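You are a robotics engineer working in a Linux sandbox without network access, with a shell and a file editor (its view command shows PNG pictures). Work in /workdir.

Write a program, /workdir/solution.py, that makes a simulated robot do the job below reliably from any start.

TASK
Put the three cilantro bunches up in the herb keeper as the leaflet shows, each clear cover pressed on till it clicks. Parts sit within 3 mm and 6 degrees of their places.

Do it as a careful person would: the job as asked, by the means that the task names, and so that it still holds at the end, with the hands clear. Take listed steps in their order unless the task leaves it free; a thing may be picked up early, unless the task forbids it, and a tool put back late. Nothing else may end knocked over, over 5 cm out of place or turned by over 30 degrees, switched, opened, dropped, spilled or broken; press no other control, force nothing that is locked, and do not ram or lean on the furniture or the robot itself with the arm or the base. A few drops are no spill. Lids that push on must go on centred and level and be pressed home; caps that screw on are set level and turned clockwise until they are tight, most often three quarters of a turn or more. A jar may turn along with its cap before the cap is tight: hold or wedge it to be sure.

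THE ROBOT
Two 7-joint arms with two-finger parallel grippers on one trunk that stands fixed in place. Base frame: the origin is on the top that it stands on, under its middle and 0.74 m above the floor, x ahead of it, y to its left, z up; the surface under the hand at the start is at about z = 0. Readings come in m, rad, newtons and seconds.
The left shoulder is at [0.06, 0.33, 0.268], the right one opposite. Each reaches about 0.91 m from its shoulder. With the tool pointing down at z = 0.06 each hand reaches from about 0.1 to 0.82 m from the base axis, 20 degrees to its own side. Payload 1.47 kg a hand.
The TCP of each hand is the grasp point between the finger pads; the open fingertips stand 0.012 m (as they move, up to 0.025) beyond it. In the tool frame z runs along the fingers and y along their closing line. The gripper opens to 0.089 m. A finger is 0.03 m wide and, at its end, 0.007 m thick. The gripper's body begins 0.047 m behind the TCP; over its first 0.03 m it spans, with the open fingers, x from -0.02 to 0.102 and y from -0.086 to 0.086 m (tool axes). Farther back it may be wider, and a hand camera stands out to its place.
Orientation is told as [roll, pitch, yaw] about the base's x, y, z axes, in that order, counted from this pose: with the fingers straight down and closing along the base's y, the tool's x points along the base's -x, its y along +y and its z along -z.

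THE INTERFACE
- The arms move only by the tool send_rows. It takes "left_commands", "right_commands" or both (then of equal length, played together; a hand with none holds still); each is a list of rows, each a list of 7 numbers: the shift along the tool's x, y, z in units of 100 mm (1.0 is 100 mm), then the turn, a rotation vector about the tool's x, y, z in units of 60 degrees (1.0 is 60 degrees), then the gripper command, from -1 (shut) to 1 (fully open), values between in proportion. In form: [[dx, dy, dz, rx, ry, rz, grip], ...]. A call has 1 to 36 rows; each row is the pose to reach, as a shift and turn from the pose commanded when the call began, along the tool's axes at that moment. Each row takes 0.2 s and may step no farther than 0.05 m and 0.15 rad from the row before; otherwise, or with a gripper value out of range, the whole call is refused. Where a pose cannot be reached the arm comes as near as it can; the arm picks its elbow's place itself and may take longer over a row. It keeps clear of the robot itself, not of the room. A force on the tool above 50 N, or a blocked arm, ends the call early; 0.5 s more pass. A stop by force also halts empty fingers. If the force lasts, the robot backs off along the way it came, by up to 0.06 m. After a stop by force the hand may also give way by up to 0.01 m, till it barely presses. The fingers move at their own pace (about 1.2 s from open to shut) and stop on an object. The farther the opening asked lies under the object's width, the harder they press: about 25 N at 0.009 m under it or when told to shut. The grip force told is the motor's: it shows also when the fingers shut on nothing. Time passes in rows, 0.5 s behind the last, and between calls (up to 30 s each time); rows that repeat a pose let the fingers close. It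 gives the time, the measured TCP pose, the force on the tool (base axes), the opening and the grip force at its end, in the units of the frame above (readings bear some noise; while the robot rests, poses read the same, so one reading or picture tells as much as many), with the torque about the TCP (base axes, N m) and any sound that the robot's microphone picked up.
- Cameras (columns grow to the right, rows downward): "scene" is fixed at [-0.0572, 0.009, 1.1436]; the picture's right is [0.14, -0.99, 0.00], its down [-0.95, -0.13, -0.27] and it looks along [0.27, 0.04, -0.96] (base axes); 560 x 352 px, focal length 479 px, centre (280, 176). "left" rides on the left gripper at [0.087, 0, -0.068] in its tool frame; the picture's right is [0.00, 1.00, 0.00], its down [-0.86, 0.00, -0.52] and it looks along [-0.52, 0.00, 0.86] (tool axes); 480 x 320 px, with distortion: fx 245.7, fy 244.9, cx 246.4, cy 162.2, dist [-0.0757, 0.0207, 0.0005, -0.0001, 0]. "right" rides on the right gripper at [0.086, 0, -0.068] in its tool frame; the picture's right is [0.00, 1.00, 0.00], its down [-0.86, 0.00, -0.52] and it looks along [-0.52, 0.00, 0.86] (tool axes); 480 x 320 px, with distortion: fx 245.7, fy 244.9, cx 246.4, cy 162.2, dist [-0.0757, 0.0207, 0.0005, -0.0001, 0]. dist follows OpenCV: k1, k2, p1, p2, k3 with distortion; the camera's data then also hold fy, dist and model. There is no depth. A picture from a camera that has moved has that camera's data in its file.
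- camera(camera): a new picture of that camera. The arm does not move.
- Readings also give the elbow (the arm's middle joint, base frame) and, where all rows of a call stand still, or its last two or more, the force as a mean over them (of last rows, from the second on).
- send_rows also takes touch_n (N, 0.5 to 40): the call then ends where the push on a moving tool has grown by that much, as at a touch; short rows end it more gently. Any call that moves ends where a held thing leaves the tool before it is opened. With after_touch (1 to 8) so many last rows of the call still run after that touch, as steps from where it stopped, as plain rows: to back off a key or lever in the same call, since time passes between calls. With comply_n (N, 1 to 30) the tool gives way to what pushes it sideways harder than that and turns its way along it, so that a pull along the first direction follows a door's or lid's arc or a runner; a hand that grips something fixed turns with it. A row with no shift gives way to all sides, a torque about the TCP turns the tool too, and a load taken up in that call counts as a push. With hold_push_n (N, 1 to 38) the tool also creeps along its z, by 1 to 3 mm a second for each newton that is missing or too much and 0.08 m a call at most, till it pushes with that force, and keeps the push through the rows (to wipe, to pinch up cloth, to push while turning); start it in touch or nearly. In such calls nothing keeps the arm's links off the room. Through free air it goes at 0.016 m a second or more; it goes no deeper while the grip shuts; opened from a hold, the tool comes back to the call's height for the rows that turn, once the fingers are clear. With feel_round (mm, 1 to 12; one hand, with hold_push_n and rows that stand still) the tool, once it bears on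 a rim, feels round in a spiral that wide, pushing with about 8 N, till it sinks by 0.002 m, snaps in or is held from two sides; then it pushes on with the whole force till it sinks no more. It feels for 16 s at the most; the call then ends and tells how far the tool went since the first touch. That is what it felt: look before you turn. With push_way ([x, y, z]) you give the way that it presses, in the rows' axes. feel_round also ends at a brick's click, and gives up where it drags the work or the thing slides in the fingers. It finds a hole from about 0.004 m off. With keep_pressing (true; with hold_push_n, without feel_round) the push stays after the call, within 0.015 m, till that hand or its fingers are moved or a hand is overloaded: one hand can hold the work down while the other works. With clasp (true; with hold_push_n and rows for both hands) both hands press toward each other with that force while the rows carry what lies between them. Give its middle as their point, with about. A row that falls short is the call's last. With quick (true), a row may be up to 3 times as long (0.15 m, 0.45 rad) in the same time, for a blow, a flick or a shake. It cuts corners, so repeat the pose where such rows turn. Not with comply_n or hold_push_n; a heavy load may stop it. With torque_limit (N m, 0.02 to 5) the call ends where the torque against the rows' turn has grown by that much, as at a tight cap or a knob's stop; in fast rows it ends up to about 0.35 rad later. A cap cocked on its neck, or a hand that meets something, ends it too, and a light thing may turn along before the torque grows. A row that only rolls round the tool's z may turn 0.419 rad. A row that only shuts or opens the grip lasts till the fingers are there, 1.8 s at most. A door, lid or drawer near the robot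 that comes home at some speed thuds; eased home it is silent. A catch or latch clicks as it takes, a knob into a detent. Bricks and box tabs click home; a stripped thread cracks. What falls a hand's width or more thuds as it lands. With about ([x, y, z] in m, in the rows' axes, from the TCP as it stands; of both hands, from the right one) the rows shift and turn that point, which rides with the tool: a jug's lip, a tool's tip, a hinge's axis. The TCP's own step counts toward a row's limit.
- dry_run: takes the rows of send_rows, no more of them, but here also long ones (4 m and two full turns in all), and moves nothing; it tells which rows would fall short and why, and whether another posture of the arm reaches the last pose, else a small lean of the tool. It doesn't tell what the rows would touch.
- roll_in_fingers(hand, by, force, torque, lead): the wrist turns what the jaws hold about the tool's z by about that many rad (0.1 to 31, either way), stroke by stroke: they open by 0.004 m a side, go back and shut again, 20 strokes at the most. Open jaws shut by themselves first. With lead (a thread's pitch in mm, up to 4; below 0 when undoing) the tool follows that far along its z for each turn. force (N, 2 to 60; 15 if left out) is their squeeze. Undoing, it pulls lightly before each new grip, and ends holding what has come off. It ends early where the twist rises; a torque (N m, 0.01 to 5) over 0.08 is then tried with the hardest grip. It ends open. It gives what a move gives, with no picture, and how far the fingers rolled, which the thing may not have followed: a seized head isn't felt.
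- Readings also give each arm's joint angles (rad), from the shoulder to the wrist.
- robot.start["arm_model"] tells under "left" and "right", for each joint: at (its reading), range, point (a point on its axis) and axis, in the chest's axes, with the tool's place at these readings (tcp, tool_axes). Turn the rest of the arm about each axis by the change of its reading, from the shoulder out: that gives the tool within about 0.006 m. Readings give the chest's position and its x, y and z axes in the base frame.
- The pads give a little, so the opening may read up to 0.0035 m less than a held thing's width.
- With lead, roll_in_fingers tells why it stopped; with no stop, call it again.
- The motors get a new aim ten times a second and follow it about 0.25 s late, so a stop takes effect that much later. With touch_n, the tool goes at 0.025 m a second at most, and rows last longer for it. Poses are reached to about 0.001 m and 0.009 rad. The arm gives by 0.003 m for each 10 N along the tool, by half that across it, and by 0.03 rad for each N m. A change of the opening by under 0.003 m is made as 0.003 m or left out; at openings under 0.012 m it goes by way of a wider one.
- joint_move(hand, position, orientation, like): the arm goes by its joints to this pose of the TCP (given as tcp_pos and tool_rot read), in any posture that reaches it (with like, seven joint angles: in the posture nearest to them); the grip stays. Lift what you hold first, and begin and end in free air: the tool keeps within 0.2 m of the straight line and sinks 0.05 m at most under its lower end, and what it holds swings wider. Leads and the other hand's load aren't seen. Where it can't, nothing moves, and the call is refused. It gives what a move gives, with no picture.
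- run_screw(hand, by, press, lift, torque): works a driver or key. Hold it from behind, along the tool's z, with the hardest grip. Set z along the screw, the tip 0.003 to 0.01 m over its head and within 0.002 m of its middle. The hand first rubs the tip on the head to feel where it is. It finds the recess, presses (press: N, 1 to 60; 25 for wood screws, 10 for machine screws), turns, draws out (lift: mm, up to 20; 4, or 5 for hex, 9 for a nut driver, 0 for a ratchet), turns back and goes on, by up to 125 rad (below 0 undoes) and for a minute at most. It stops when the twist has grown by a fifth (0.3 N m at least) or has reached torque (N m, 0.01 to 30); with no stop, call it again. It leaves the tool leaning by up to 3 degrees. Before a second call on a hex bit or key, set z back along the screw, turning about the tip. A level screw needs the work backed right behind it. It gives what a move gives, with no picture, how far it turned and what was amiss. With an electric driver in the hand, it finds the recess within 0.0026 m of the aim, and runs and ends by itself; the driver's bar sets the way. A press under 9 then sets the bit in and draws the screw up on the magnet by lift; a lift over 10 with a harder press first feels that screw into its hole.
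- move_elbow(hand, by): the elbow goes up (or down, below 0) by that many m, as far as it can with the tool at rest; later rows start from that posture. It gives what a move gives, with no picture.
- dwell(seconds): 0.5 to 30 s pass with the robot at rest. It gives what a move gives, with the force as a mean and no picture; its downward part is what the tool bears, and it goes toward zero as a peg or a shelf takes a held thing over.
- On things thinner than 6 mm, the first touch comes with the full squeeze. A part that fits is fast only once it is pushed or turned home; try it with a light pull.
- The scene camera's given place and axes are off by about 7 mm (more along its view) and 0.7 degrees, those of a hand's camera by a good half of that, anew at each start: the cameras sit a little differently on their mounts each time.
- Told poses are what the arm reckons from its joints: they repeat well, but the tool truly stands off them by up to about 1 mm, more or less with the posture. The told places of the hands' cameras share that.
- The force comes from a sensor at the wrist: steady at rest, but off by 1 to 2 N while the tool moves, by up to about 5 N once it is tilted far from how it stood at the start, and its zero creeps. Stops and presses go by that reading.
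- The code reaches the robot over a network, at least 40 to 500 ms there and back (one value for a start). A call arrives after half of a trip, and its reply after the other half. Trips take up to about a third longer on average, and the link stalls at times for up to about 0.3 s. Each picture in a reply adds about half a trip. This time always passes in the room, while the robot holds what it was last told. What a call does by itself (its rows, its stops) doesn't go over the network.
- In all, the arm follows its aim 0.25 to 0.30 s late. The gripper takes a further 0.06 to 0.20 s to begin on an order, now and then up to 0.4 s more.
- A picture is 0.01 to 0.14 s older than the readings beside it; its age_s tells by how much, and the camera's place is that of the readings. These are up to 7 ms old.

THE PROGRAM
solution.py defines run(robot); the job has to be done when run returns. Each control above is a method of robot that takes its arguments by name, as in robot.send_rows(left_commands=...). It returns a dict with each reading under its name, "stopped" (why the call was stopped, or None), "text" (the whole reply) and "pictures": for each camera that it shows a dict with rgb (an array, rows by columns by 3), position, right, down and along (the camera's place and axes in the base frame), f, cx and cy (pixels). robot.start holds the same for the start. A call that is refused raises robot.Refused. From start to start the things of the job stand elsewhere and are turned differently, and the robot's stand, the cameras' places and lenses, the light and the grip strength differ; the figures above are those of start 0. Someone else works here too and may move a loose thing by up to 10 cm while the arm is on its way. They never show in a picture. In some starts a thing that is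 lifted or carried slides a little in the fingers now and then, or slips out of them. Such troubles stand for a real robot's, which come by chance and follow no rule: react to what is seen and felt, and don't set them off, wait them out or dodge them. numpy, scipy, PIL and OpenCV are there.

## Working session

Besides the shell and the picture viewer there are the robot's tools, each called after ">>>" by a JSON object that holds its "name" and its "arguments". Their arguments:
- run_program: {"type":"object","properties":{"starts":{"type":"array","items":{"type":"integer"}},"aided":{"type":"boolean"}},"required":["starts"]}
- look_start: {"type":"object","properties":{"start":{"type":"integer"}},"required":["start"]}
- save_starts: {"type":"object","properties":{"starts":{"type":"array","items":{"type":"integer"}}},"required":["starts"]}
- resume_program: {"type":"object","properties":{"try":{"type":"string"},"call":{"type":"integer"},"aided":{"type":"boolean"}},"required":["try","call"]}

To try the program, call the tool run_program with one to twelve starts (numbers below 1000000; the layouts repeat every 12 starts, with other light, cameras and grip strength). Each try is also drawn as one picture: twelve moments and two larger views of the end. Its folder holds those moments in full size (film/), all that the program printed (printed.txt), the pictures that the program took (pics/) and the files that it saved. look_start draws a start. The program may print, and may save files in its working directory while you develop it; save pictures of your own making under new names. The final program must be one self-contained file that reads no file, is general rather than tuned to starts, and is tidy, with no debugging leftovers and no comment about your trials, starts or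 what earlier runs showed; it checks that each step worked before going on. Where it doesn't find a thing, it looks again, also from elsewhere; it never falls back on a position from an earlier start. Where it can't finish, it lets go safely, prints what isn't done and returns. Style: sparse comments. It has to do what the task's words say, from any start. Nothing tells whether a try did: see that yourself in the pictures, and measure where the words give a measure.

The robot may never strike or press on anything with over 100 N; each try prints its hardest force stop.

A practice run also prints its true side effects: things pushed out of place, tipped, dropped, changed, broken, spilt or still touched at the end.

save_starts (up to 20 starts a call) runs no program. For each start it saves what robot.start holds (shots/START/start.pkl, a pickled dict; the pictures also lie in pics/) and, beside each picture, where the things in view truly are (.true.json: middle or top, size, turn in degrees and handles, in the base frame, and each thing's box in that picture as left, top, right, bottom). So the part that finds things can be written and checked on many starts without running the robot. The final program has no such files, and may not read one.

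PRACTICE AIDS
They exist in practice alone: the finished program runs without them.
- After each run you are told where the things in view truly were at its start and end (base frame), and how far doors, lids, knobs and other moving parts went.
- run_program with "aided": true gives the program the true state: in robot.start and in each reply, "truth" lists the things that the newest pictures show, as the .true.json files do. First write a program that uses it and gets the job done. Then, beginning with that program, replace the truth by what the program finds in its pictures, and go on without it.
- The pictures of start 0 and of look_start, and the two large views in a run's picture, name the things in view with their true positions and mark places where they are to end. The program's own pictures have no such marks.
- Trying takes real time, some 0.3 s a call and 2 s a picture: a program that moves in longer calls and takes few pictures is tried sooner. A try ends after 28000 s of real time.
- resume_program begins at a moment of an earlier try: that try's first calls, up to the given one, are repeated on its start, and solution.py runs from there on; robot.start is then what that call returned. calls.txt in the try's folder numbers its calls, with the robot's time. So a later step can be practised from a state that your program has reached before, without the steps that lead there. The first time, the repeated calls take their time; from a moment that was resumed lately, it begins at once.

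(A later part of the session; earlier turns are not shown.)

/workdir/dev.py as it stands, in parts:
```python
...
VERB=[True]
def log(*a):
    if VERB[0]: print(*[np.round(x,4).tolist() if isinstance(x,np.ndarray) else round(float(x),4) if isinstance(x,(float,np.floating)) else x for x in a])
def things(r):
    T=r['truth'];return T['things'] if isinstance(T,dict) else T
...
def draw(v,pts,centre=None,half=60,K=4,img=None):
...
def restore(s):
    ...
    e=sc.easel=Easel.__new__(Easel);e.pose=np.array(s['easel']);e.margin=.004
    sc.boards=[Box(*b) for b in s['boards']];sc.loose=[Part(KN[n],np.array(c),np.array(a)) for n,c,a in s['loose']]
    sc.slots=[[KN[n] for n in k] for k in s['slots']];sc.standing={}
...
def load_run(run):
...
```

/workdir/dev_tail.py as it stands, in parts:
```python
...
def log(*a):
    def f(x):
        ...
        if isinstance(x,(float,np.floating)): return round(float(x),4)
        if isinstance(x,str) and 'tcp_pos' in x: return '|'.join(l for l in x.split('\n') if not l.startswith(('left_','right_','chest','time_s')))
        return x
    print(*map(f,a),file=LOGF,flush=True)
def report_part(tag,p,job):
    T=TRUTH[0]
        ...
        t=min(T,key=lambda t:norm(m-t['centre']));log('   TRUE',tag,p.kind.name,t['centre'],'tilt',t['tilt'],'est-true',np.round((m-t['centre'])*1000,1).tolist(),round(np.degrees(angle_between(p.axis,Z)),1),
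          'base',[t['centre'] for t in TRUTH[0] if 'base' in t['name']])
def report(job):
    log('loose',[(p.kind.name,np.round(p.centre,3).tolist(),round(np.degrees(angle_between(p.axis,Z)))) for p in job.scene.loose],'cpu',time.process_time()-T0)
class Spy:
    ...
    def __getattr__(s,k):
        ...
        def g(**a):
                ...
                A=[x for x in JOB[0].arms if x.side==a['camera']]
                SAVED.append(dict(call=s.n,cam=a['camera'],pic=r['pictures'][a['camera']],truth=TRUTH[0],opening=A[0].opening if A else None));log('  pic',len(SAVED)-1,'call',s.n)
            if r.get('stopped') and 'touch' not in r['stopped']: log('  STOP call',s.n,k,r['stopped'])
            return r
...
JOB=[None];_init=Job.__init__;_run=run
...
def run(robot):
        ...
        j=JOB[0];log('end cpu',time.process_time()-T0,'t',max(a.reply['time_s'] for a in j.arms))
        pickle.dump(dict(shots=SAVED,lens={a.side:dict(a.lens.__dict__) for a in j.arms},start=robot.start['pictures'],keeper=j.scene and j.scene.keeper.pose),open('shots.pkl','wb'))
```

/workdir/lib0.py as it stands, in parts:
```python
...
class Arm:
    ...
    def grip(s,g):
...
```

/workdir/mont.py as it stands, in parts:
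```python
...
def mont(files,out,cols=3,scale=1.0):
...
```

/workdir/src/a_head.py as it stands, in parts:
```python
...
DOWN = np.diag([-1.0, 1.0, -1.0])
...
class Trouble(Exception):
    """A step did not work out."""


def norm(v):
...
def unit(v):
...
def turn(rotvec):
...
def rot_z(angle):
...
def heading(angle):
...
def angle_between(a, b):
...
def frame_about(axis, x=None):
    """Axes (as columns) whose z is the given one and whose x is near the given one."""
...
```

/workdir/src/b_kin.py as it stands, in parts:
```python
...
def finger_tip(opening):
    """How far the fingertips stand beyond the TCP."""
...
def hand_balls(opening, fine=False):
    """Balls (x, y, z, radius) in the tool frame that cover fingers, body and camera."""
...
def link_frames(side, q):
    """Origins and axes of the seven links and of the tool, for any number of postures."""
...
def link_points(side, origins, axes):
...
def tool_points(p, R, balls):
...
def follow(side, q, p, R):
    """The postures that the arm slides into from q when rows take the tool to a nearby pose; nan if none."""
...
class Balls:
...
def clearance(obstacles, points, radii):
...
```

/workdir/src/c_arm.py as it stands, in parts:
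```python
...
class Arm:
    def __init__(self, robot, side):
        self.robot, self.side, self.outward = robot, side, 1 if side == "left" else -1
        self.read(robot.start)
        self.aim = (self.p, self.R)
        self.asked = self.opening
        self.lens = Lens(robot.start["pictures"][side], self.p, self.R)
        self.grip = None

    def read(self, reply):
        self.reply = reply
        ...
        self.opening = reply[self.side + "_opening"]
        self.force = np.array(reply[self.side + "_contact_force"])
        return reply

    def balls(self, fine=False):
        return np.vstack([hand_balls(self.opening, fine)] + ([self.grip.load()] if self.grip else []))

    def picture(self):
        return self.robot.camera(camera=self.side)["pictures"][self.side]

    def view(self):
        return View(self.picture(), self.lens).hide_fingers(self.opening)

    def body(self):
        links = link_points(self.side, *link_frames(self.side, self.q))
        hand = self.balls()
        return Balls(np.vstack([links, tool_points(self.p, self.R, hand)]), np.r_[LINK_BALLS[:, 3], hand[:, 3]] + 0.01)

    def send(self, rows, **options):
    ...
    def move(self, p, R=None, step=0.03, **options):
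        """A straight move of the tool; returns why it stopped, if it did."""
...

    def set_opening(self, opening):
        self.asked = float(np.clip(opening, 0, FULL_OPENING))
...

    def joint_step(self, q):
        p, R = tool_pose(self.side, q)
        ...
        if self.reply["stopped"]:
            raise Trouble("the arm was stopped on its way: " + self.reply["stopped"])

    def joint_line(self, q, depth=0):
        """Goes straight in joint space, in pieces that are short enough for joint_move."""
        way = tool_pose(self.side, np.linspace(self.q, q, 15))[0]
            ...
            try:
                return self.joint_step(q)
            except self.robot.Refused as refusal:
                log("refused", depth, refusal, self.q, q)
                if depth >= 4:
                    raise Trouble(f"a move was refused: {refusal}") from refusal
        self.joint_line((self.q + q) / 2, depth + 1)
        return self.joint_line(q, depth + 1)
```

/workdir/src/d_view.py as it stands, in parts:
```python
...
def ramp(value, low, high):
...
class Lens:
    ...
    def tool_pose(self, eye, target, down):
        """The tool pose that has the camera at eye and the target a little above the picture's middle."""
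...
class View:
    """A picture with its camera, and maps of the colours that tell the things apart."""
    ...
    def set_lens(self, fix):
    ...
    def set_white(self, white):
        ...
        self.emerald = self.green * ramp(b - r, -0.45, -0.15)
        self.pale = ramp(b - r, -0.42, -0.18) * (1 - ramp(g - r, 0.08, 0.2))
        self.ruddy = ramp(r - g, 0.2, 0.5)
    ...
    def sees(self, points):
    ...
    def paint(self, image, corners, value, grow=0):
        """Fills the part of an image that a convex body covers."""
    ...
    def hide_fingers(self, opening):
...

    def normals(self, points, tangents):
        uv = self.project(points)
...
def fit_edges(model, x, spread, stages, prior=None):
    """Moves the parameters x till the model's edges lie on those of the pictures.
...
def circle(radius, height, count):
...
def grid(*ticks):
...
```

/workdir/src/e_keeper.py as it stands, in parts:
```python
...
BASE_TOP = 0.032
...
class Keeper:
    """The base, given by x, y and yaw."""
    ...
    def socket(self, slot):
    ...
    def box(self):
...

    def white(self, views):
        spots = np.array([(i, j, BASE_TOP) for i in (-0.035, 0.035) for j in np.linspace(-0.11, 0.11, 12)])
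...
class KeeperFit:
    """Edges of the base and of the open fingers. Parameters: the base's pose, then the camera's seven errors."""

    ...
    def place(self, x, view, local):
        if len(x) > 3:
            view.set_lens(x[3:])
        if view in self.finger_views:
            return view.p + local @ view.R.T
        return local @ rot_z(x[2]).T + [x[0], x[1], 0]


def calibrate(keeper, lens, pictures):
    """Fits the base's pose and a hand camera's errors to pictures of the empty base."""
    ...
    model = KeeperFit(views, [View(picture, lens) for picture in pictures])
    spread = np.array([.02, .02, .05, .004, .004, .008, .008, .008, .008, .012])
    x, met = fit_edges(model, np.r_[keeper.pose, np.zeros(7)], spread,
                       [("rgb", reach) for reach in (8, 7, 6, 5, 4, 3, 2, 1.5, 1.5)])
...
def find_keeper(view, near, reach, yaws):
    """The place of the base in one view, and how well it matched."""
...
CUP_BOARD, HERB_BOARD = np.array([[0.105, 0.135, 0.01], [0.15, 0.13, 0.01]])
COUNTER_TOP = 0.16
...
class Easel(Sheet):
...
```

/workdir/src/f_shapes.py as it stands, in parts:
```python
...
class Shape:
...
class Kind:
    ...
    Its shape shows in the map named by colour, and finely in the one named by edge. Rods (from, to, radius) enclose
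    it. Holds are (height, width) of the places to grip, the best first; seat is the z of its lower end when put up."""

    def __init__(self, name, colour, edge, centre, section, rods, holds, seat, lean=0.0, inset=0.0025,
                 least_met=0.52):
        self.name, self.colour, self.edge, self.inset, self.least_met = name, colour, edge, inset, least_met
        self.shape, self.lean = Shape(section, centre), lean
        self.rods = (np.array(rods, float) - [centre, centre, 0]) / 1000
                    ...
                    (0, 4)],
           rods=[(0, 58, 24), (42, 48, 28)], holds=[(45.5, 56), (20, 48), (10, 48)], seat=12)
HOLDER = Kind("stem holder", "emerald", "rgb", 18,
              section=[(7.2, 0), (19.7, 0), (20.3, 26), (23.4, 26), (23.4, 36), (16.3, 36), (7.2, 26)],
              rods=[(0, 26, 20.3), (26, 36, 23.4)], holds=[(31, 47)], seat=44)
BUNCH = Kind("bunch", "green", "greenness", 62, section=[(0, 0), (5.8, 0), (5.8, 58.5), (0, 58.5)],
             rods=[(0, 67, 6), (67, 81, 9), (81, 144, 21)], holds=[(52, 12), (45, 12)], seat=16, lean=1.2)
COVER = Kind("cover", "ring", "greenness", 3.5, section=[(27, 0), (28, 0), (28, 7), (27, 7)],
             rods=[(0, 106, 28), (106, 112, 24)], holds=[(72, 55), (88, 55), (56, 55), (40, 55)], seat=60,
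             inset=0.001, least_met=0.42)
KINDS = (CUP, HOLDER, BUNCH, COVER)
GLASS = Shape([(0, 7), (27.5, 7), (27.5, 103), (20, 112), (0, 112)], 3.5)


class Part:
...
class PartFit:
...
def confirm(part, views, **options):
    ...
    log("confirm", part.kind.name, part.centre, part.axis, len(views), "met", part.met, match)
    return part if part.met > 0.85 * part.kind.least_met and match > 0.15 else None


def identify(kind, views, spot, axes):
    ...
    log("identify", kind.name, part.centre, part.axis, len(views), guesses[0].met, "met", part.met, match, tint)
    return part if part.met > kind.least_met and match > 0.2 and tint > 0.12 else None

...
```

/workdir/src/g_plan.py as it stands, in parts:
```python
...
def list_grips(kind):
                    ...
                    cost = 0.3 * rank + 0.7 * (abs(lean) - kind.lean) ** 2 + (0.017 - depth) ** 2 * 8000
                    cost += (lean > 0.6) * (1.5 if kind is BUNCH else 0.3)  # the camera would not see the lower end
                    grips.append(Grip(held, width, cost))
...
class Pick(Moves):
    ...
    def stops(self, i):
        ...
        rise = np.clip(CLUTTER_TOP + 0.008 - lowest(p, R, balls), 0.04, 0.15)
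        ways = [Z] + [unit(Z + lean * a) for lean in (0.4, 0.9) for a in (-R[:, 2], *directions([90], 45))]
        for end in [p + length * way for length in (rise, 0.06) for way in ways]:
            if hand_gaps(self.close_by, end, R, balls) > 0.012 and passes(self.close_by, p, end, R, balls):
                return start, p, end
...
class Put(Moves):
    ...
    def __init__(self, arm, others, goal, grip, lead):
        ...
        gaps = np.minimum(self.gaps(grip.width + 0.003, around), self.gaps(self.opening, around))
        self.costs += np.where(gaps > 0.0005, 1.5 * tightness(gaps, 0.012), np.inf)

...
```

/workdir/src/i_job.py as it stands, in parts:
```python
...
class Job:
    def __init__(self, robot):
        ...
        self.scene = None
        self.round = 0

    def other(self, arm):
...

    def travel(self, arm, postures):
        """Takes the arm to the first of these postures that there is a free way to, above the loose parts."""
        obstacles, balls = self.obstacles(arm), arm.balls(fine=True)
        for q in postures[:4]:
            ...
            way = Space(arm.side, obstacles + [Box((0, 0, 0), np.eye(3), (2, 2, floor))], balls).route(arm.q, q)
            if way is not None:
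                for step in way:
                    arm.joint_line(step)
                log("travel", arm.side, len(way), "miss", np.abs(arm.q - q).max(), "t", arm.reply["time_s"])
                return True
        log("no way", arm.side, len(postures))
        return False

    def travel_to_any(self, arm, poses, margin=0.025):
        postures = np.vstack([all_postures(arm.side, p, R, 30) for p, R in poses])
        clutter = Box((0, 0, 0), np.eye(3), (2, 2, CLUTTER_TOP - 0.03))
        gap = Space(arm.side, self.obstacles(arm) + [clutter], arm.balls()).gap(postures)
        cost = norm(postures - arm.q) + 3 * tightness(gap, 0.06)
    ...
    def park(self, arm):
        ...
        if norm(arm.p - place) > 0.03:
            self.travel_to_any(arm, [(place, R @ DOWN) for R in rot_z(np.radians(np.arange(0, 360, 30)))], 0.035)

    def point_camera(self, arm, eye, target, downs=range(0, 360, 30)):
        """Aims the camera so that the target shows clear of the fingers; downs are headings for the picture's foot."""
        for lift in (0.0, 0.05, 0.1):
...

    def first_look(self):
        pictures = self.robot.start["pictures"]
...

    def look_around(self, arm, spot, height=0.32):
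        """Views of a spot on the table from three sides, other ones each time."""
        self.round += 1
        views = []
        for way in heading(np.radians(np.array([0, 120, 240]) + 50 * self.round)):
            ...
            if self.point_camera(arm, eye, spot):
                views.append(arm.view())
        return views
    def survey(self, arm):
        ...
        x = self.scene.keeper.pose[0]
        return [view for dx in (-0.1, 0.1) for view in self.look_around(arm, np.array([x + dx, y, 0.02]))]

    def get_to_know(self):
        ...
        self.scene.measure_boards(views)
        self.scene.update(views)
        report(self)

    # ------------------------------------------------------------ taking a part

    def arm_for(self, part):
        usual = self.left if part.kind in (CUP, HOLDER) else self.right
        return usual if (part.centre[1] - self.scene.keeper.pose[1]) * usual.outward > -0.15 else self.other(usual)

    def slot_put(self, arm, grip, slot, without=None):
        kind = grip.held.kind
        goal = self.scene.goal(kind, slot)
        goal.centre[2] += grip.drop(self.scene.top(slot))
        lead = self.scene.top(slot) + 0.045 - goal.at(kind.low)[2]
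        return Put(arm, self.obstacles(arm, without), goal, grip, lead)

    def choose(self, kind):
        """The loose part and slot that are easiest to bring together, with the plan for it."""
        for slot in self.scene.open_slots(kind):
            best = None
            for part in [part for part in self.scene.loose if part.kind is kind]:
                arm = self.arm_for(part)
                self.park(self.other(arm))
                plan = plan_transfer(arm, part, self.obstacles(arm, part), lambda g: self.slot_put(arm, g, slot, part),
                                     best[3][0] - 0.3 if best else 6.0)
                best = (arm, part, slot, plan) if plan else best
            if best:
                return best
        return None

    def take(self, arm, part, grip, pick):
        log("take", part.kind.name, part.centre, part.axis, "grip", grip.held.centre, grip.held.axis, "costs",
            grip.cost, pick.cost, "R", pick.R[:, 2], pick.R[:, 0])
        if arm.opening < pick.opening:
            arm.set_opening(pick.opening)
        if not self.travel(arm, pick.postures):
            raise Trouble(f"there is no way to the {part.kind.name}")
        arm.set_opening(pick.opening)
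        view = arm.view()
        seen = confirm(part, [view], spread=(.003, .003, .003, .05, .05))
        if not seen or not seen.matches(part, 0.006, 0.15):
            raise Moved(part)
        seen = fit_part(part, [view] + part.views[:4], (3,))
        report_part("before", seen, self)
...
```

```bash
cd /workdir; cp -r src src_v1; python3 - <<'E'
import re
def sub(f,a,b,n=1):
    s=open(f).read(); assert a in s,(f,a); open(f,'w').write(s.replace(a,b) if n==0 else s.replace(a,b,n))
# ---- head
sub('src/a_head.py','''    """A step did not work out."""
''','''    """A step did not work out; near is where to look for what it was about."""

    def __init__(self, message, near=None):
        super().__init__(message)
        self.near = near
''')
# ---- arm
f='src/c_arm.py'
sub(f,'''        self.read(robot.start)
''','''        self.grip = None
        self.read(robot.start)
''')
sub(f,'''self.p, self.R)
        self.grip = None

    def read''','''self.p, self.R)

    def read''')
sub(f,'''        self.force = np.array(reply[self.side + "_contact_force"])
        return reply
''','''        self.force = np.array(reply[self.side + "_contact_force"])
        self.squeeze = reply[self.side + "_grasp_force"]
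        if self.grip and self.opening < self.asked + 0.001:
            lost, self.grip, self.aim = self.grip.part(self.p, self.R), None, (self.p, self.R)
            raise Trouble(f"the {lost.kind.name} slipped out of the fingers", lost.centre)
        return reply
''')
sub(f,'''    def view(self):
        return View(self.picture(), self.lens).hide_fingers(self.opening)

    def body(self):
        links = link_points(self.side, *link_frames(self.side, self.q))
        hand = self.balls()
        return Balls(np.vstack([links, tool_points(self.p, self.R, hand)]), np.r_[LINK_BALLS[:, 3], hand[:, 3]] + 0.01)
''','''    def links(self, q=None):
        return np.c_[link_points(self.side, *link_frames(self.side, self.q if q is None else q)), LINK_BALLS[:, 3]]

    def body(self, q=None):
        """The arm with what it holds as an obstacle, as it stands or in the given posture."""
        links, hand = self.links(q), self.balls()
        centres = tool_points(*tool_pose(self.side, self.q if q is None else q), hand)
        return Balls(np.vstack([links[:, :3], centres]), np.r_[links[:, 3], hand[:, 3]] + 0.01)
''')
sub(f,'''    def set_opening(self, opening):''','''    def creep(self, p, R=None):
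        """Goes slowly to p, or till something is felt; returns how far above p the tool ends."""
        for stop in np.linspace(self.aim[0], p, int(norm(p - self.aim[0]) / 0.05) + 2)[1:]:
            if self.move(stop, R, step=0.0015, touch_n=3.5):
                break
        return self.p[2] - p[2]

    def push_down(self, force, rows=10, **options):
        """Presses straight down; returns whether that made a click."""
        reply = self.send(np.zeros((rows, 6)), hold_push_n=force, push_way=(-Z @ self.R).tolist(), **options)
        self.aim = (self.p, self.R)
        log("push", force, options, self.p, self.force, reply["text"])
        return "click" in reply["text"]

    def set_opening(self, opening):''')
sub(f,'''raise Trouble("the arm was stopped on its way: " + self.reply["stopped"])''','''raise Trouble("the arm was stopped on its way: " + self.reply["stopped"], self.p)''')
sub(f,'''        """Goes straight in joint space, in pieces that are short enough for joint_move."""''','''        """Goes straight in joint space, in pieces that are short enough for joint_move; False if it is refused."""''')
sub(f,'''                return self.joint_step(q)
            except self.robot.Refused as refusal:
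                log("refused", depth, refusal, self.q, q)
                if depth >= 4:
                    raise Trouble(f"a move was refused: {refusal}") from refusal
        self.joint_line((self.q + q) / 2, depth + 1)
        return self.joint_line(q, depth + 1)''','''                self.joint_step(q)
                return True
            except self.robot.Refused:
                log("refused", depth, self.q, q)
        return depth < 4 and self.joint_line((self.q + q) / 2, depth + 1) and self.joint_line(q, depth + 1)''')
# ---- view
f='src/d_view.py'
sub(f,'''        self.pale = ''','''        self.leafy = self.green * ramp(g - b, 0.45, 0.75)
        self.pale = ''')
sub(f,'''    def normals(self''','''    def hide_balls(self, balls, distance):
        """Hides what those balls cover that are nearer than the distance."""
        for centre, radius in zip(balls[:, :3], balls[:, 3]):
            ray = centre - self.eye
            if 1.2 * radius < norm(ray) < distance and unit(ray) @ self.axes[:, 2] > 0.35:
                self.paint(self.open, centre + circle(radius, 0, 10)[0] @ frame_about(unit(ray)).T, 0)

    def normals(self''')
# ---- keeper
f='src/e_keeper.py'
sub(f,'''    def white(self, views):''','''    def refit(self, views, empty_slots, reaches=(3, 2, 1.5), spread=0.0015):
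        """The base as these views show it, and how well they do."""
        x, met = fit_edges(KeeperFit(views, slots=empty_slots), np.r_[self.pose, 0],
                           np.array([1, 1, 4, 1]) * spread, [("rgb", reach) for reach in reaches])
        log("base from here", (x - np.r_[self.pose, 0]) * 1000, met)
        return Keeper(x[:3]), met

    def white(self, views):''')
sub(f,"Parameters: the base's pose, then the camera's seven errors.","Parameters: the base's pose and z, then the camera's errors.")
sub(f,'''        if len(x) > 3:
            view.set_lens(x[3:])''','''        if len(x) > 4:
            view.set_lens(x[4:])''')
sub(f,"+ [x[0], x[1], 0]\n\n\ndef calibrate","+ [x[0], x[1], x[3]]\n\n\ndef calibrate")
sub(f,"[.02, .02, .05, .004,","[.02, .02, .05, 1e-5, .004,")
sub(f,"np.zeros(7)], spread","np.zeros(8)], spread")
sub(f,'''        view.set_lens(x[3:])
    lens.fix, lens.white = x[3:]''','''        view.set_lens(x[4:])
    lens.fix, lens.white = x[4:]''')
# ---- shapes
f='src/f_shapes.py'
sub(f,'''It. Holds''' if 0 else '''seat is the z of its lower end when put up."""''','''the fingers are asked to close by pinch more
    than the width. Seat is the z of its lower end when put up."""''')
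sub(f,'''seat, lean=0.0, inset=0.0025,
                 least_met=0.52):''','''seat, pinch=9, lean=0.0, inset=0.0025,
                 least_met=0.52):''')
sub(f,"self.shape, self.lean = Shape(section, centre), lean","self.shape, self.pinch, self.lean = Shape(section, centre), pinch / 1000, lean")
sub(f,"seat=12)","seat=14)");sub(f,"seat=44)","seat=46)");sub(f,"seat=60,","seat=62,")
sub(f,"holds=[(52, 12), (45, 12)], seat=16, lean=1.2)","holds=[(52, 11.7), (45, 11.7)], seat=18,\n             pinch=2.9, lean=1.2)  # the stems bruise in a firmer grip")
sub(f,'''(0, 112)], 3.5)
''','''(0, 112)], 3.5)
LEAVES = Shape([(0, 83), (12, 83), (18, 92), (18, 135), (12, 142), (0, 142)], 62)
''')
sub(f,'''    return part if part.met > 0.85 * part.kind.least_met and match > 0.15 else None
''','''    return part if part.met > 0.85 * part.kind.least_met and (match > 0.15 or part.met > 0.58) else None


def held_part(guess, views):
    """The part in the hand that took the first view. It may have slid or turned between the flat pads."""
    p, R = views[0].p, views[0].R
    ticks = np.arange(-5, 6) * 0.003
    shifts = grid(ticks, [0.0], ticks) @ R.T
    slid = max((outline_guesses(guess.kind, views, p + S @ (guess.centre - p), [S @ guess.axis], shifts)[0]
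                for S in turn(np.outer(np.radians(np.arange(-40, 41, 5)), R[:, 1]))), key=lambda part: part.met)
    loose = 1.0 if len(views) > 1 else 0.2
    fits = [fit_part(part, views, axes=frame_about(part.axis, R[:, 1]), spread=(.0007, .005, .005, .15 * loose, .012))
            for part in (guess, slid)]
    part = fits[int(fits[1].met > fits[0].met + 0.06)]
    log("held fits", fits[0].met, fits[1].met, (fits[1].centre - fits[0].centre) * 1000, colour_match(part, views))
    return part if part.met > 0.7 * part.kind.least_met else None


def leaning_bunch(upright, views):
    """A bunch that stands in its holder, where it may lean a little; its met tells how clearly the leaves show."""
    maps = [cv2.blur(view.leafy, (3, 3)) for view in views]
    axes, pivot = directions([0, 3.5, 7], 2.5), upright.at(-0.027)
    scores = np.array([contrast(LEAVES, pivot + 0.027 * axis, axis, views, maps, np.zeros((1, 3)), 0.004, 0.004)[0]
                       for axis in axes])
    axis = unit(np.exp((scores - scores.max()) / 0.015) @ axes)
    log("lean", axis, scores.max(), scores.min())
    return Part(BUNCH, pivot + 0.027 * axis, axis, scores.max())
''')
sub(f,'''    return part if part.met > kind.least_met and match > 0.2 and tint > 0.12 else None''','''    fair = part.met > kind.least_met or (part.met > 0.75 * kind.least_met and part.met + match > 1)
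    return part if fair and match > 0.2 and tint > 0.12 else None''')
# ---- plan
f='src/g_plan.py'
sub(f,"(lean > 0.6) * (1.5 if kind is BUNCH else 0.3)","0.25 * (lean > 0.6)")
sub(f,'''        ways = [Z] +''','''        in_the_way = [solid for solid in self.close_by if hand_gaps([solid], p, R, balls) > 0.0005]
        ways = [Z] +''')
sub(f,"> 0.012 and passes(self.close_by, p, end, R, balls):","> 0.012 and passes(in_the_way, p, end, R, balls):")
sub(f,'''        self.costs += np.where(gaps > 0.0005''','''        if goal.kind is COVER:  # it starts off centre, over the leaning bunch
            gaps = np.minimum(gaps, hand_gaps(around, self.p + 0.075 * Z, self.R, hand_balls(grip.width)) - 0.008)
        self.costs += np.where(gaps > 0.0005''')
E
cat > src/h_scene.py <<'E'
# ---------------------------------------------------------------- what is where

class Scene:
    """All that is known of the table. Each slot lists the kinds of the parts that are put up in it."""

    def __init__(self, keeper, views, scene_eye):
        self.keeper, self.scene_eye = keeper, scene_eye
        self.loose, self.boards, self.rails = [], [], []
        self.slots, self.clicked = [[], [], []], set()
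        self.measure_room(views, 0.02)

    def measure_room(self, views, margin):
        self.easel = Easel(views, margin)
        self.edges = table_edge(views, 1), table_edge(views, -1)
        log("room", self.easel.pose, self.easel.met, np.array(self.edges))

    def measure_boards(self, views):
        y = self.keeper.pose[1]
        herbs = find_board(views, HERB_BOARD, (y - 0.42, y - 0.15))
        self.boards = [find_board(views, CUP_BOARD, (y + 0.15, y + 0.42)), herbs]
        self.rails = [Box(herbs.centre - 0.107 * herbs.R[:, 0], herbs.R, (0.007, 0.112, 0.022))]

    def fixtures(self):
        left, right = self.edges
        level = np.eye(3)
        return [Box((0, right - 0.5, 0), level, (2, 0.5, 2)),
                Box((0, left + 0.502, COUNTER_TOP - 0.018), level, (2, 0.5, 0.02)),
                Box((0, left + 0.58, 0), level, (2, 0.5, COUNTER_TOP + 0.11)),
                Rod((0, 0, 0), (0, 0, 0.25), 0.08), Rod((0, 0, 0.1), (-0.12, 0, 1), 0.05),
                Balls(self.scene_eye[None], 0.09), self.easel, self.keeper.box()] + self.rails

    def goal(self, kind, slot, keeper=None):
        return Part(kind, (keeper or self.keeper).socket(slot) + kind.seat * Z, Z)

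    def put_up(self):
        return [self.goal(kind, slot) for slot, kinds in enumerate(self.slots) for kind in kinds]

    def part_solids(self, without=None):
        return [rod for part in self.loose + self.put_up() if part is not without for rod in part.rods()]

    def solids(self, without=None):
        return [Box((0, 0, -0.5), np.eye(3), (2, 2, 0.5))] + self.boards + self.fixtures() + self.part_solids(without)

    def loose_parts(self, kind):
        return [part for part in self.loose if part.kind is kind]

    def open_slots(self, kind):
        return [slot for slot in (1, 0, 2) if len(self.slots[slot]) == KINDS.index(kind)]

    def top(self, slot):
        return max([BASE_TOP] + [kind.seat + kind.high for kind in self.slots[slot]])

    def missing(self, kind):
        return 3 - sum(part.kind is kind for part in self.loose + self.put_up())

    def update(self, views):
        """Checks the loose parts that these views show, and looks in them for the missing ones."""
        for part in list(self.loose):
            seen = [view for view in best_views(views, part.centre) if norm(view.eye - part.centre) < 0.42]
            if len(seen) > 1:
                self.loose.remove(part)
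                again = confirm(part, seen)
                self.loose += [again] if again and again.met > part.kind.least_met else []
        for kind in KINDS:
            if self.missing(kind) > 0:
                self.loose += find_parts(kind, views, (0.0, self.edges[1]), (0.8, self.edges[0] + 0.01),
                                         [self.easel, self.keeper.box()] + self.part_solids(), self.missing(kind))
        report(self)

    def is_seated(self, kind, slot, views):
        goal = self.goal(kind, slot)
        if kind is BUNCH:
            return leaning_bunch(goal, views).met > 0.22
        seen = confirm(goal, views, spread=(.003, .003, .003, .06, .06))
        report_part("put", seen or goal)
        return seen is not None and seen.matches(goal, 0.0045, 0.11)

    def review_slots(self, views):
        """Brings the slots into line with what these views of the keeper show."""
        for slot, kinds in enumerate(self.slots):
            after = KINDS[len(kinds):][:1]
            if after and self.missing(after[0]) > 0 and self.is_seated(after[0], slot, views):
                kinds.append(after[0])
            elif slot not in self.clicked:
                while kinds and not self.is_seated(kinds[-1], slot, views):
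                    kinds.pop()
        log("slots", [len(kinds) for kinds in self.slots])

    def resting_places(self, part, near):
        """Poses for laying or standing a part where the table or a board is most open."""
        solids = self.fixtures() + self.part_solids(part)
        spots = grid(np.arange(0.2, 0.6, 0.02), np.arange(self.edges[1] + 0.14, self.edges[0] - 0.14, 0.02), [0.0])
        room = np.minimum(clearance(solids, spots[:, None] + 0.02 * Z, 0.0), 0.12)
        for board in self.boards:
            outside = Box(board.centre, board.R, board.half + Z).distance(spots)
            spots[outside < 0, 2] = board.half[2]
            room = np.minimum(room, np.abs(outside) + 0.03)
        score = room - 0.12 * norm(spots - near)
        kind = part.kind
        for _ in range(3):
            spot = spots[score.argmax()]
            score[norm(spots - spot) < 0.08] = -1
            places = [Part(kind, spot + kind.rods[:, 2].max() * Z - (kind.low + kind.high) / 2 * way, way, 0.0)
                      for way in directions([90], 90)]
            places = ([] if kind is BUNCH else [Part(kind, spot - kind.low * Z, Z, 0.0)]) + places
            yield from (place for place in places if clearance(solids, place.skin(), 0.0) > 0.015)


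E
python3 - <<'E'
s=open('/workdir/src/i_job.py').read()
head=s[:s.index("    # ------------------------------------------------------------ taking a part")]
def sub(a,b):
    global head
    assert a in head,a; head=head.replace(a,b,1)
sub("def travel(self, arm, postures):","def travel(self, arm, postures, also=()):")
sub("obstacles, balls = self.obstacles(arm), arm.balls(fine=True)","obstacles, balls = self.obstacles(arm) + list(also), arm.balls(fine=True)")
sub('''            if way is not None:
                for step in way:
                    arm.joint_line(step)
''','''            if way is not None and all(arm.joint_line(step) for step in way):
''')
sub("def travel_to_any(self, arm, poses, margin=0.025):","def travel_to_any(self, arm, poses, margin=0.025, also=()):")
sub("self.obstacles(arm) + [clutter], arm.balls()","self.obstacles(arm) + [clutter, *also], arm.balls()")
sub('''        log("no way", arm.side, len(postures))
''','''        if len(postures):
            log("no way", arm.side, len(postures))
''')
sub(", also=()):\n        \"\"\"Takes","):\n        \"\"\"Takes");sub(" + list(also), arm",", arm")
sub('''30)))], 0.035)
''','''30)))], 0.035)
        if arm.asked < FULL_OPENING - 0.003 and not arm.grip:
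            arm.set_opening(FULL_OPENING)
''')
sub('''    def first_look(self):''','''    def view(self, arm, focus):
        """A view from the arm's camera, without what the arms hide of things that are as far off as the focus."""
        view, other = View(arm.picture(), arm.lens).hide_fingers(arm.opening), self.other(arm)
        hand = hand_balls(other.opening, True)
        hand = np.c_[tool_points(other.p, other.R, hand), hand[:, 3] + 0.001]
        view.hide_balls(np.vstack([arm.links()[LINK_FRAME < 5], other.links(), hand]), norm(focus - view.eye) + 0.03)
        return view

    def first_look(self):''')
sub('''    def look_around(self, arm, spot, height=0.32):
        """Views of a spot on the table from three sides, other ones each time."""
        self.round += 1
''','''    def arms_for(self, point):
        """Both arms, the one that is better placed for a point first."""
        return self.arms if point[1] > self.scene.keeper.pose[1] + 0.02 else self.arms[::-1]

    def look_around(self, spot, height=0.28):
        """Views of a spot on the table from three sides, other ones each time."""
        arm, other = self.arms_for(spot)
        self.park(other)
        self.round += 1
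''')
sub("views.append(arm.view())","views.append(self.view(arm, spot))")
sub("self.look_around(arm, np.array([x + dx, y, 0.02]))","self.look_around(np.array([x + dx, y, 0.02]), 0.32)")
sub('''        self.scene.update(views)
        report(self)
''','''        self.scene.update(views)

    def search(self, kinds, near):
        """Looks over the table, from near outward, till no part of these kinds is missing."""
        left, right = self.scene.edges
        spots = grid([0.14, 0.36, 0.58], np.linspace(right + 0.13, left - 0.13, 4), [0.02])
        for spot in [near * [1, 1, 0] + 0.02 * Z, *spots[np.argsort(norm(spots - near))]]:
            if not any(self.scene.missing(kind) for kind in kinds):
                break
            self.scene.update(self.look_around(spot))

    def look_closely(self, kind):
        """Makes sure of the loose parts of a kind that were seen poorly or only from afar."""
        for _ in range(3):
            vague = [part for part in self.scene.loose_parts(kind) if part.met < kind.least_met
                     or sum(norm(view.eye - part.centre) < 0.36 for view in part.views) < 2]
            if vague:
                self.scene.update(self.look_around(vague[0].centre))

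    def review_keeper(self):
        scene = self.scene
        views = self.look_around(scene.keeper.centre + 0.07 * Z, 0.3)
        if len(views) < 2:
            return
        empty = scene.open_slots(CUP)
        if scene.keeper.refit(views, empty)[1] < 0.25:
            pose = find_keeper(views[0], scene.keeper.pose, (0.12, 0.12), np.radians(np.arange(-40, 41, 3)))[0]
            keeper, met = Keeper(pose).refit(views, empty, (8, 6, 4, 3, 2, 1.5), 0.01)
            scene.keeper = keeper if met > 0.35 else scene.keeper
        scene.review_slots(views)
        scene.update(views)
''')
open('/workdir/src/i_job.py','w').write(head+'''    # ------------------------------------------------------------ taking a part

    def slot_put(self, arm, grip, slot, without=None):
        kind = grip.held.kind
        goal = self.scene.goal(kind, slot)
        goal.centre[2] += grip.drop(self.scene.top(slot))
        lead = self.scene.top(slot) + 0.045 - goal.at(kind.low)[2]
        return Put(arm, self.obstacles(arm, without), goal, grip, lead)

    def plan_to_slot(self, arm, part, slot, without, limit=6.0):
        self.park(self.other(arm))
        return plan_transfer(arm, part, self.obstacles(arm, without),
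                             lambda grip: self.slot_put(arm, grip, slot, without), limit)

    def choose(self, kind):
        """The arm, loose part and slot that are easiest to bring together, with the plan for it."""
        usual = self.left if kind in (CUP, HOLDER) else self.right
        for arm in (usual, self.other(usual)):
            for slot in self.scene.open_slots(kind):
                best = None
                for part in self.scene.loose_parts(kind):
                    plan = self.plan_to_slot(arm, part, slot, part, best[3][0] - 0.3 if best else 6.0)
                    best = (arm, part, slot, plan) if plan else best
                if best:
                    return best
        return None

    def take(self, arm, part, grip, pick):
        kind = part.kind
        log("take", arm.side, kind.name, part.centre, part.axis, "grip", grip.held.centre, grip.held.axis, "costs",
            grip.cost, pick.cost, "R", pick.R[:, 2], pick.R[:, 0])
        if arm.opening < pick.opening:
            arm.set_opening(pick.opening)
        if not self.travel(arm, pick.postures):
            raise Trouble(f"there is no way to the {kind.name}", part.centre)
        arm.set_opening(pick.opening)
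        view = self.view(arm, part.centre)
        seen = confirm(part, [view], spread=(.003, .003, .003, .05, .05))
        if seen and seen.matches(part, 0.006, 0.15):
            seen = fit_part(part, [view] + part.views[:4], (3,))
        elif self.doubted is not None and norm(self.doubted - part.centre) < 0.004:
            seen = part
        else:
            self.doubted = part.centre
            raise Trouble(f"the {kind.name} is not where it was", part.centre)
        report_part("before", seen)
        p, R = grip.nearest_pose(seen, pick.R)
        arm.move(p - 0.04 * R[:, 2], R, step=0.005, touch_n=4) or arm.creep(p)
        log("at part", (arm.p - p) * 1000, arm.force)
        if norm(arm.p - p) > 0.004 or not arm.shut_on(grip):
            arm.move(pick.start, pick.R, step=0.015)
            raise Trouble(f"the {kind.name} could not be gripped", part.centre)
        self.scene.loose.remove(part)
        if arm.move(p + pick.end - pick.p, R, step=0.012):
            raise Trouble(f"the {kind.name} could not be lifted", part.centre)
        log("lifted", arm.opening, arm.squeeze, arm.force)

    # ------------------------------------------------------------ laying a part down

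    def resting_places(self, arm, part):
        return self.scene.resting_places(part, np.array([0.38, self.scene.keeper.pose[1] + 0.2 * arm.outward, 0]))

    def lay_down(self, arm, places):
        """Leaves the held part at the first of these places that can be reached."""
        for place in places:
            put = Put(arm, self.obstacles(arm), place, arm.grip, 0.11).best()
            if put and self.travel(arm, put.postures):
                log("lay down", place.centre, place.axis)
                arm.move(put.p + 0.03 * Z, put.R, step=0.005, touch_n=4) or arm.creep(put.p - 0.012 * Z)
                arm.let_go(put)
                self.scene.loose.append(place)
                return
        raise Trouble(f"there is no place for the {arm.grip.held.kind.name}")

    def make_reachable(self, kind):
        """Moves a part that can't be put up from where it lies, or else one that hems it in, to an open place."""
        parts, slot = self.scene.loose_parts(kind), self.scene.open_slots(kind)[0]
        around = [other for other in self.scene.loose if other not in parts
                  and any(clearance(other.rods(), part.skin(), 0.0) < 0.05 for part in parts)]
        for part in parts + around:
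            for arm in self.arms_for(part.centre):
                self.park(self.other(arm))
                obstacles = self.obstacles(arm, part)
                for place in self.resting_places(arm, part):
                    plan = plan_transfer(arm, part, obstacles, lambda grip: Put(arm, obstacles, place, grip, 0.11))
                    if plan and (part in around or self.plan_to_slot(arm, place, slot, part)):
                        self.take(arm, part, *plan[1:3])
                        return self.lay_down(arm, [place, *self.resting_places(arm, part)])
        raise Trouble(f"no {kind.name} can be reached", parts[0].centre)

    # ------------------------------------------------------------ putting a part up

    def post_watcher(self, arm, put):
        """Brings the other arm's camera to where it sees the held part from the side; False if it can't."""
        watcher, held = self.other(arm), arm.grip.part(arm.p, arm.R)
        end = held.at(held.kind.low)
        down = follow(arm.side, arm.q, put.p, put.R)
        postures = [q for q in (down, follow(arm.side, down, put.end, put.R)) if np.isfinite(q).all()]
        ways = directions([50, 65], 14)
        hand = hand_balls(arm.opening)
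        blocking = [Balls(tool_points(arm.p, arm.R, hand), hand[:, 3]), Balls(*np.hsplit(arm.links().T, 1)[0][:3].T[None], arm.links()[:, 3])]
        blocking += self.scene.fixtures() + [rod for part in self.scene.put_up() for rod in part.rods()]
        sight = clearance(blocking, end + ways[:, None] * np.linspace(0.03, 0.28, 15)[:, None], 0.0)
        greens = [rod for part in self.scene.put_up() if part.kind is BUNCH for rod in part.rods()]
        behind = clearance(greens, end + 0.015 * Z - ways[:, None] * np.linspace(0.04, 0.2, 12)[:, None], 0.0)
        across = np.abs(unit(ways * [1, 1, 0]) @ arm.R[:, 1])
        cost = 1 - across + tightness(sight, 0.025) + 0.5 * tightness(behind, 0.015) + 0.3 * ways[:, 2]
        cost += 0.15 * norm(end + 0.25 * ways - watcher.p)
        target = end - min(0.05, (end[2] - BASE_TOP) / 2) * Z
        for i in np.argsort(cost)[:24]:
            for distance in (0.23, 0.29):
                poses = [watcher.lens.tool_pose(end + distance * ways[i], target, down)
                         for down in frame_about(ways[i])[:, :2].dot(heading(ROLLS[::3])[:, :2].T).T]
                if sight[i] > 0 and self.travel_to_any(watcher, poses, also=[arm.body(q) for q in postures]):
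                    log("watcher", ways[i], distance, "across", across[i], "sight", sight[i], "behind", behind[i])
                    return True
        log("no watcher")
        return False

    def insert(self, arm, slot, put, views):
        """Lowers the held part into its slot; returns whether it got there."""
        scene, kind = self.scene, arm.grip.held.kind
        keeper, met = scene.keeper.refit(views, scene.open_slots(CUP))
        if met < 0.1 and len(views) > 1:
            raise Trouble("the keeper base is not where it was")
        goal = scene.goal(kind, slot, keeper if met > 0.3 else None)
        goal.centre[2] += arm.grip.drop(scene.top(slot))
        p, R = arm.grip.nearest_pose(goal, put.R)
        rim = p + (scene.top(slot) - goal.at(kind.low)[2]) * Z
        aside = np.zeros(3)
        if kind is COVER:
            bunch = leaning_bunch(scene.goal(BUNCH, slot), views)
            report_part("leaning", bunch)
            aside = (bunch.at(BUNCH.high - 0.012) - goal.centre) * [1, 1, 0]
        if arm.move(rim + aside + 0.008 * Z, R, step=0.005, touch_n=4):
            return False
        if kind is COVER and (arm.creep(rim + aside - 0.02 * Z) > 0.004 or arm.creep(rim - 0.055 * Z) > 0.004):
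            log("on leaves", (arm.p - rim) * 1000)
            return False
        short = arm.creep(p - (0.0 if kind is BUNCH else 0.002) * Z)
        log("down", (arm.p - p) * 1000, arm.force)
        if short > 0.007 and kind is not BUNCH:
            arm.push_down(8, rows=3, feel_round=4)
            short = arm.creep(np.r_[arm.p[:2], p[2] - 0.002]) if arm.p[2] > p[2] else 0
            log("down again", (arm.p - p) * 1000, arm.force)
        return short < 0.007

    def put_up(self, arm, slot):
        scene, kind, watcher = self.scene, arm.grip.held.kind, self.other(arm)
        for _ in range(5):
            self.park(watcher)
            put = self.slot_put(arm, arm.grip, slot).best()
            if not put or not self.travel(arm, put.postures):
                raise Trouble(f"there is no way to the keeper with the {kind.name}")
            log("put", slot, put.cost, put.R[:, 2], put.R[:, 0])
            lookers = [arm, watcher] if self.post_watcher(arm, put) else [arm]
            guess = arm.grip.part(arm.p, arm.R)
            views = [self.view(looker, guess.centre) for looker in lookers]
            seen = held_part(guess, views) or guess
            arm.grip = Grip(Part(kind, (seen.centre - arm.p) @ arm.R, seen.axis @ arm.R), arm.grip.width)
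            log("hold", (seen.centre - guess.centre) * 1000, np.degrees(angle_between(seen.axis, guess.axis)))
            report_part("held", seen)
            if not seen.matches(guess, 0.006, 0.1):
                continue
            if self.insert(arm, slot, put, views):
                break
            arm.move(np.r_[arm.p[:2], put.start[2]], step=0.01)
        else:
            raise Trouble(f"the {kind.name} does not go into its place")
        if kind is COVER and (arm.push_down(12) or arm.push_down(20) or arm.push_down(32)):
            scene.clicked.add(slot)
        arm.let_go(put)
        goal = scene.goal(kind, slot)
        seated = scene.is_seated(kind, slot, [self.view(looker, goal.centre) for looker in lookers])
        if not seated and slot not in scene.clicked:
            self.unseen = goal
            raise Trouble(f"the {kind.name} is not seen in its place", goal.centre)
        scene.slots[slot].append(kind)

    def press_cover(self, slot):
        """Presses a cover home with the shut fingertips on its top."""
        arm, other = self.right, self.left
        self.park(other)
        top = self.scene.goal(COVER, slot).at(COVER.high) + finger_tip(0.0) * Z
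        if not self.travel_to_any(arm, [(top + 0.06 * Z, R @ DOWN) for R in rot_z(ROLLS[::3])]):
            raise Trouble("there is no way to the cover's top")
        arm.set_opening(0.0)
        arm.move(top + 0.025 * Z, step=0.01)
        log("cover top", arm.creep(top - 0.006 * Z))
        if arm.push_down(12) or arm.push_down(20) or arm.push_down(32):
            self.scene.clicked.add(slot)
        arm.move(top + 0.06 * Z, step=0.015)
        self.view(arm, top)
        report_part("pressed", self.scene.goal(COVER, slot))

    # ------------------------------------------------------------ the whole

    def bring(self, kind):
        self.look_closely(kind)
        if not self.scene.loose_parts(kind):
            raise Trouble(f"no {kind.name} is in sight", self.scene.keeper.centre)
        choice = self.choose(kind)
        if not choice:
            return self.make_reachable(kind)
        arm, part, slot, (_, grip, pick, _) = choice
        self.take(arm, part, grip, pick)
        self.put_up(arm, slot)

    def empty_hands(self):
        for arm in self.arms:
            arm.read(self.robot.dwell(seconds=0.5))
            if arm.grip:
                self.park(self.other(arm))
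                self.lay_down(arm, self.resting_places(arm, arm.grip.held))

    def recover(self, trouble):
        """Empties the hands and finds out anew where things are."""
        self.empty_hands()
        keeper = self.scene.keeper.centre
        near = keeper if trouble.near is None else trouble.near
        if norm((near - keeper)[:2]) > 0.1:
            self.scene.update(self.look_around(near))
        if norm((near - keeper)[:2]) <= 0.1 or any(map(self.scene.missing, KINDS)):
            self.review_keeper()
        self.search(KINDS, near)

    def work(self):
        self.get_to_know()
        scene = self.scene
        self.search(KINDS, scene.keeper.centre)
        tries, trouble = dict.fromkeys(KINDS, 0), None
        while kind := next((kind for kind in KINDS if scene.open_slots(kind) and tries[kind] < 10), None):
            tries[kind] += 1
            try:
                if trouble:
                    self.recover(trouble)
                if scene.open_slots(kind):
                    self.bring(kind)
                trouble = None
            except Trouble as error:
                log("TROUBLE", error, error.near)
                trouble = error
        self.empty_hands()
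        for slot in range(3):
            if len(scene.slots[slot]) == len(KINDS) and slot not in scene.clicked:
                self.press_cover(slot)
        for arm in self.arms:
            self.park(arm)


def run(robot):
    try:
        Job(robot).work()
    except Trouble as trouble:
        print("Not done:", trouble)
''')
def sub(f,a,b):
    s=open(f).read(); assert a in s,(f,a); open(f,'w').write(s.replace(a,b,1))
f='/workdir/src/i_job.py'
sub(f,"        self.round = 0\n","        self.round, self.doubted = 0, None\n")
sub(f,'''        hand = hand_balls(arm.opening)
        blocking = [Balls(tool_points(arm.p, arm.R, hand), hand[:, 3]), Balls(*np.hsplit(arm.links().T, 1)[0][:3].T[None], arm.links()[:, 3])]
''','''        hand, links = hand_balls(arm.opening), arm.links()
        blocking = [Balls(tool_points(arm.p, arm.R, hand), hand[:, 3]), Balls(links[:, :3], links[:, 3])]
''')
sub(f,"for down in frame_about(ways[i])[:, :2].dot(heading(ROLLS[::3])[:, :2].T).T]","for down in heading(ROLLS[::3]) @ frame_about(ways[i]).T]")
sub(f,"            self.unseen = goal\n","")
sub('/workdir/src/c_arm.py','''    def joint_step(self, q):''','''    def shut_on(self, grip):
        """Closes the fingers on a part; if it isn't between them, opens them again and returns False."""
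        opening, kind = self.asked, grip.held.kind
        self.set_opening(grip.width + 0.006)
        self.set_opening(grip.width - kind.pinch)
        log("shut", self.opening, self.squeeze, self.force)
        if not self.asked + 0.0012 < self.opening < grip.width + 0.004:
            self.set_opening(opening)
            return False
        self.grip = grip
        return True

    def let_go(self, put):
        """Opens the fingers and draws them back."""
        self.grip = None
        self.set_opening(put.opening)
        self.move(self.p + put.end - put.p, step=0.015)

    def joint_step(self, q):''')
f='/workdir/dev_tail.py'
sub(f,"def report_part(tag,p,job):","def report_part(tag,p):")
sub(f,",\n          'base',[t['centre'] for t in TRUTH[0] if 'base' in t['name']])",")")
sub(f,'''def report(job):
    log('loose',[(p.kind.name,np.round(p.centre,3).tolist(),round(np.degrees(angle_between(p.axis,Z)))) for p in job.scene.loose],'cpu',time.process_time()-T0)''','''def report(scene):
    log('loose',' '.join('%s(%d,%d,%d|%d|%.2f)'%(p.kind.name[:2],*np.round(p.centre*1000),round(np.degrees(angle_between(p.axis,Z))),p.met) for p in scene.loose),'cpu',round(time.process_time()-T0))
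SNAPS=[]
def snap():
    j=JOB[0];c=j.scene
    SNAPS.append(dict(q={a.side:a.q for a in j.arms},keeper=c.keeper.pose,eye=c.scene_eye,edges=c.edges,easel=c.easel.pose,boards=[(b.centre,b.R,b.half) for b in c.boards+c.rails],
        loose=[(p.kind.name,p.centre,p.axis) for p in c.loose],slots=[[k.name for k in s] for s in c.slots]));log('  snap',len(SNAPS)-1)
_choose=Job.choose
def _c(s,kind): snap();return _choose(s,kind)
Job.choose=_c''')
sub(f,"opening=A[0].opening if A else None)","opening=A[0].opening if A else None,q={x.side:x.q for x in JOB[0].arms},openings={x.side:x.opening for x in JOB[0].arms})")
sub(f,"dict(shots=SAVED,","dict(shots=SAVED,snaps=SNAPS,")
sub(f,"if r.get('stopped') and 'touch' not in r['stopped']:","if r.get('sound') or r.get('sounds'): log('  SOUND',s.n,r.get('sound') or r.get('sounds'))\n            if r.get('stopped') and 'as was asked' not in r['stopped']:")
sub(f,"if not l.startswith(('left_','right_','chest','time_s'))","if not l.startswith(('left_','right_','chest','time_s')) and 'joints allow' not in l")
f='/workdir/dev.py'
sub(f,"sc.boards=[Box(*b) for b in s['boards']];","B=[Box(*b) for b in s['boards']];sc.boards,sc.rails=B[:2],B[2:];sc.clicked=set();")
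sub(f,"def things(r)","report=report_part=lambda *a:None\ndef things(r)")
E
cat > t2.py <<'E'
exec(open('dev.py').read())
D,L,view=load_run('008_start1')
K=Keeper(D['keeper'])
ims=[]
for i,s in enumerate(D['shots']):
    if s['call']<186: continue
    v=view(i)
    for slot in (1,0):
        g=Part(BUNCH,K.socket(slot)+BUNCH.seat*Z,Z)
        T=[t for t in s['truth'] if 'bunch' in t['name'] and norm(np.array(t['centre'])-g.at(.01))<.012]
        if v.sees(g.at(.05)) and norm(v.eye-g.centre)<.36:
            VERB[0]=False;b=leaning_bunch(g,[v])
            print(i,slot,'est',np.round((b.at(.01)-g.at(.01))[:2]*1000,1),round(b.met,2),'true',[(np.round((np.array(t['centre'])-g.at(.01))[:2]*1000,1),t['tilt']) for t in T],np.round(v.eye-g.centre,2))
            if len(ims)<12 and T:
                R=frame_about(b.axis);p,_=LEAVES.edges((v.eye-b.centre)@R,True)
                ims+= [draw(v,p@R.T+b.centre,g.at(.04),70,2)[...,::-1],draw(v,[],g.at(.04),70,2,img=np.dstack([v.leafy*190]*3))]
mont(ims,'v/a.png',6,1)
E
python3 t2.py
```

```text
61 1 est [ 2.3 -3.9] 0.67 true [(array([ 2.3, -3.8]), 7)] [-0.12  0.21  0.08]
61 0 est [0.5 0.1] 0.0 true [] [-0.12  0.12  0.08]
64 0 est [0.7 1.7] 0.04 true [] [ 0.09 -0.05  0.03]
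65 0 est [ 1.2 -0.1] 0.03 true [] [ 0.09 -0.05 -0.  ]
66 0 est [-3.5  2.9] 0.15 true [] [ 0.09 -0.05 -0.05]
67 1 est [ 1.1 -4.3] 0.77 true [(array([ 1.3, -3.8]), 7)] [ 0.14  0.   -0.03]
67 0 est [-4.   1.5] 0.7 true [(array([-4.9,  1.2]), 7)] [ 0.14 -0.08 -0.03]
74 1 est [ 1.9 -1. ] 0.52 true [(array([ 1.3, -3.8]), 7)] [-0.02 -0.2   0.07]
74 0 est [-4.2 -1.4] 0.54 true [(array([-4.9,  1.2]), 7)] [-0.02 -0.29  0.07]
77 1 est [ 0.3 -2.2] 0.65 true [(array([ 1.3, -3.8]), 7)] [-0.04 -0.33  0.09]
80 1 est [ 0.8 -4.4] 0.75 true [(array([ 1.3, -3.8]), 7)] [-0.06 -0.09  0.24]
80 0 est [-4.5 -0. ] 0.5 true [(array([-4.9,  1.2]), 7)] [-0.06 -0.18  0.24]
81 1 est [ 0.8 -4.4] 0.64 true [(array([ 1.3, -3.8]), 7)] [-0.06 -0.09  0.21]
81 0 est [-4.3  1. ] 0.43 true [(array([-4.9,  1.2]), 7)] [-0.06 -0.18  0.21]
82 1 est [ 0.8 -4.4] 0.6 true [(array([ 1.3, -4.8]), 8)] [-0.05 -0.09  0.2 ]
82 0 est [-4.5  0.1] 0.5 true [(array([-4.9,  1.2]), 7)] [-0.05 -0.18  0.2 ]
83 1 est [2.8 1.3] 0.36 true [(array([4.3, 2.2]), 2)] [-0.07 -0.12  0.15]
83 0 est [-4.3  0.9] 0.75 true [(array([-4.9,  1.2]), 7)] [-0.07 -0.2   0.15]
84 1 est [0.4 1.9] 0.25 true [(array([1.3, 0.2]), 0)] [ 0.14 -0.02  0.18]
87 1 est [1.3 0.2] 0.08 true [(array([1.3, 0.2]), 0)] [-0.11  0.13  0.14]
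87 0 est [ 2.8 -2. ] 0.36 true [(array([-4.9,  1.2]), 7)] [-0.11  0.04  0.14]
88 1 est [1.5 0. ] 0.1 true [(array([1.3, 0.2]), 0)] [-0.11  0.13  0.13]
88 0 est [ 1.2 -0.6] 0.37 true [(array([-4.9,  2.2]), 8)] [-0.11  0.04  0.13]
89 1 est [1.5 1.8] 0.08 true [(array([1.3, 0.2]), 0)] [-0.17  0.15  0.08]
89 0 est [1.3 0.3] 0.14 true [(array([1.1, 1.2]), 0)] [-0.17  0.06  0.08]
93 1 est [ 2.1 -3.6] 0.22 true [(array([1.3, 0.2]), 0)] [ 0.1  -0.12  0.12]
93 0 est [3.2 2.3] 0.09 true [(array([1.1, 1.2]), 0)] [ 0.1  -0.21  0.12]
94 1 est [-0.7  1.5] 0.16 true [(array([1.3, 0.2]), 0)] [ 0.1  -0.12  0.03]
94 0 est [3.5 2.2] 0.09 true [(array([1.1, 1.2]), 0)] [ 0.1  -0.21  0.03]
95 1 est [ 0.8 -2.6] 0.27 true [(array([1.3, 0.2]), 0)] [ 0.23 -0.17  0.07]
95 0 est [-0.3 -1. ] 0.19 true [(array([1.1, 1.2]), 0)] [ 0.23 -0.26  0.07]
```

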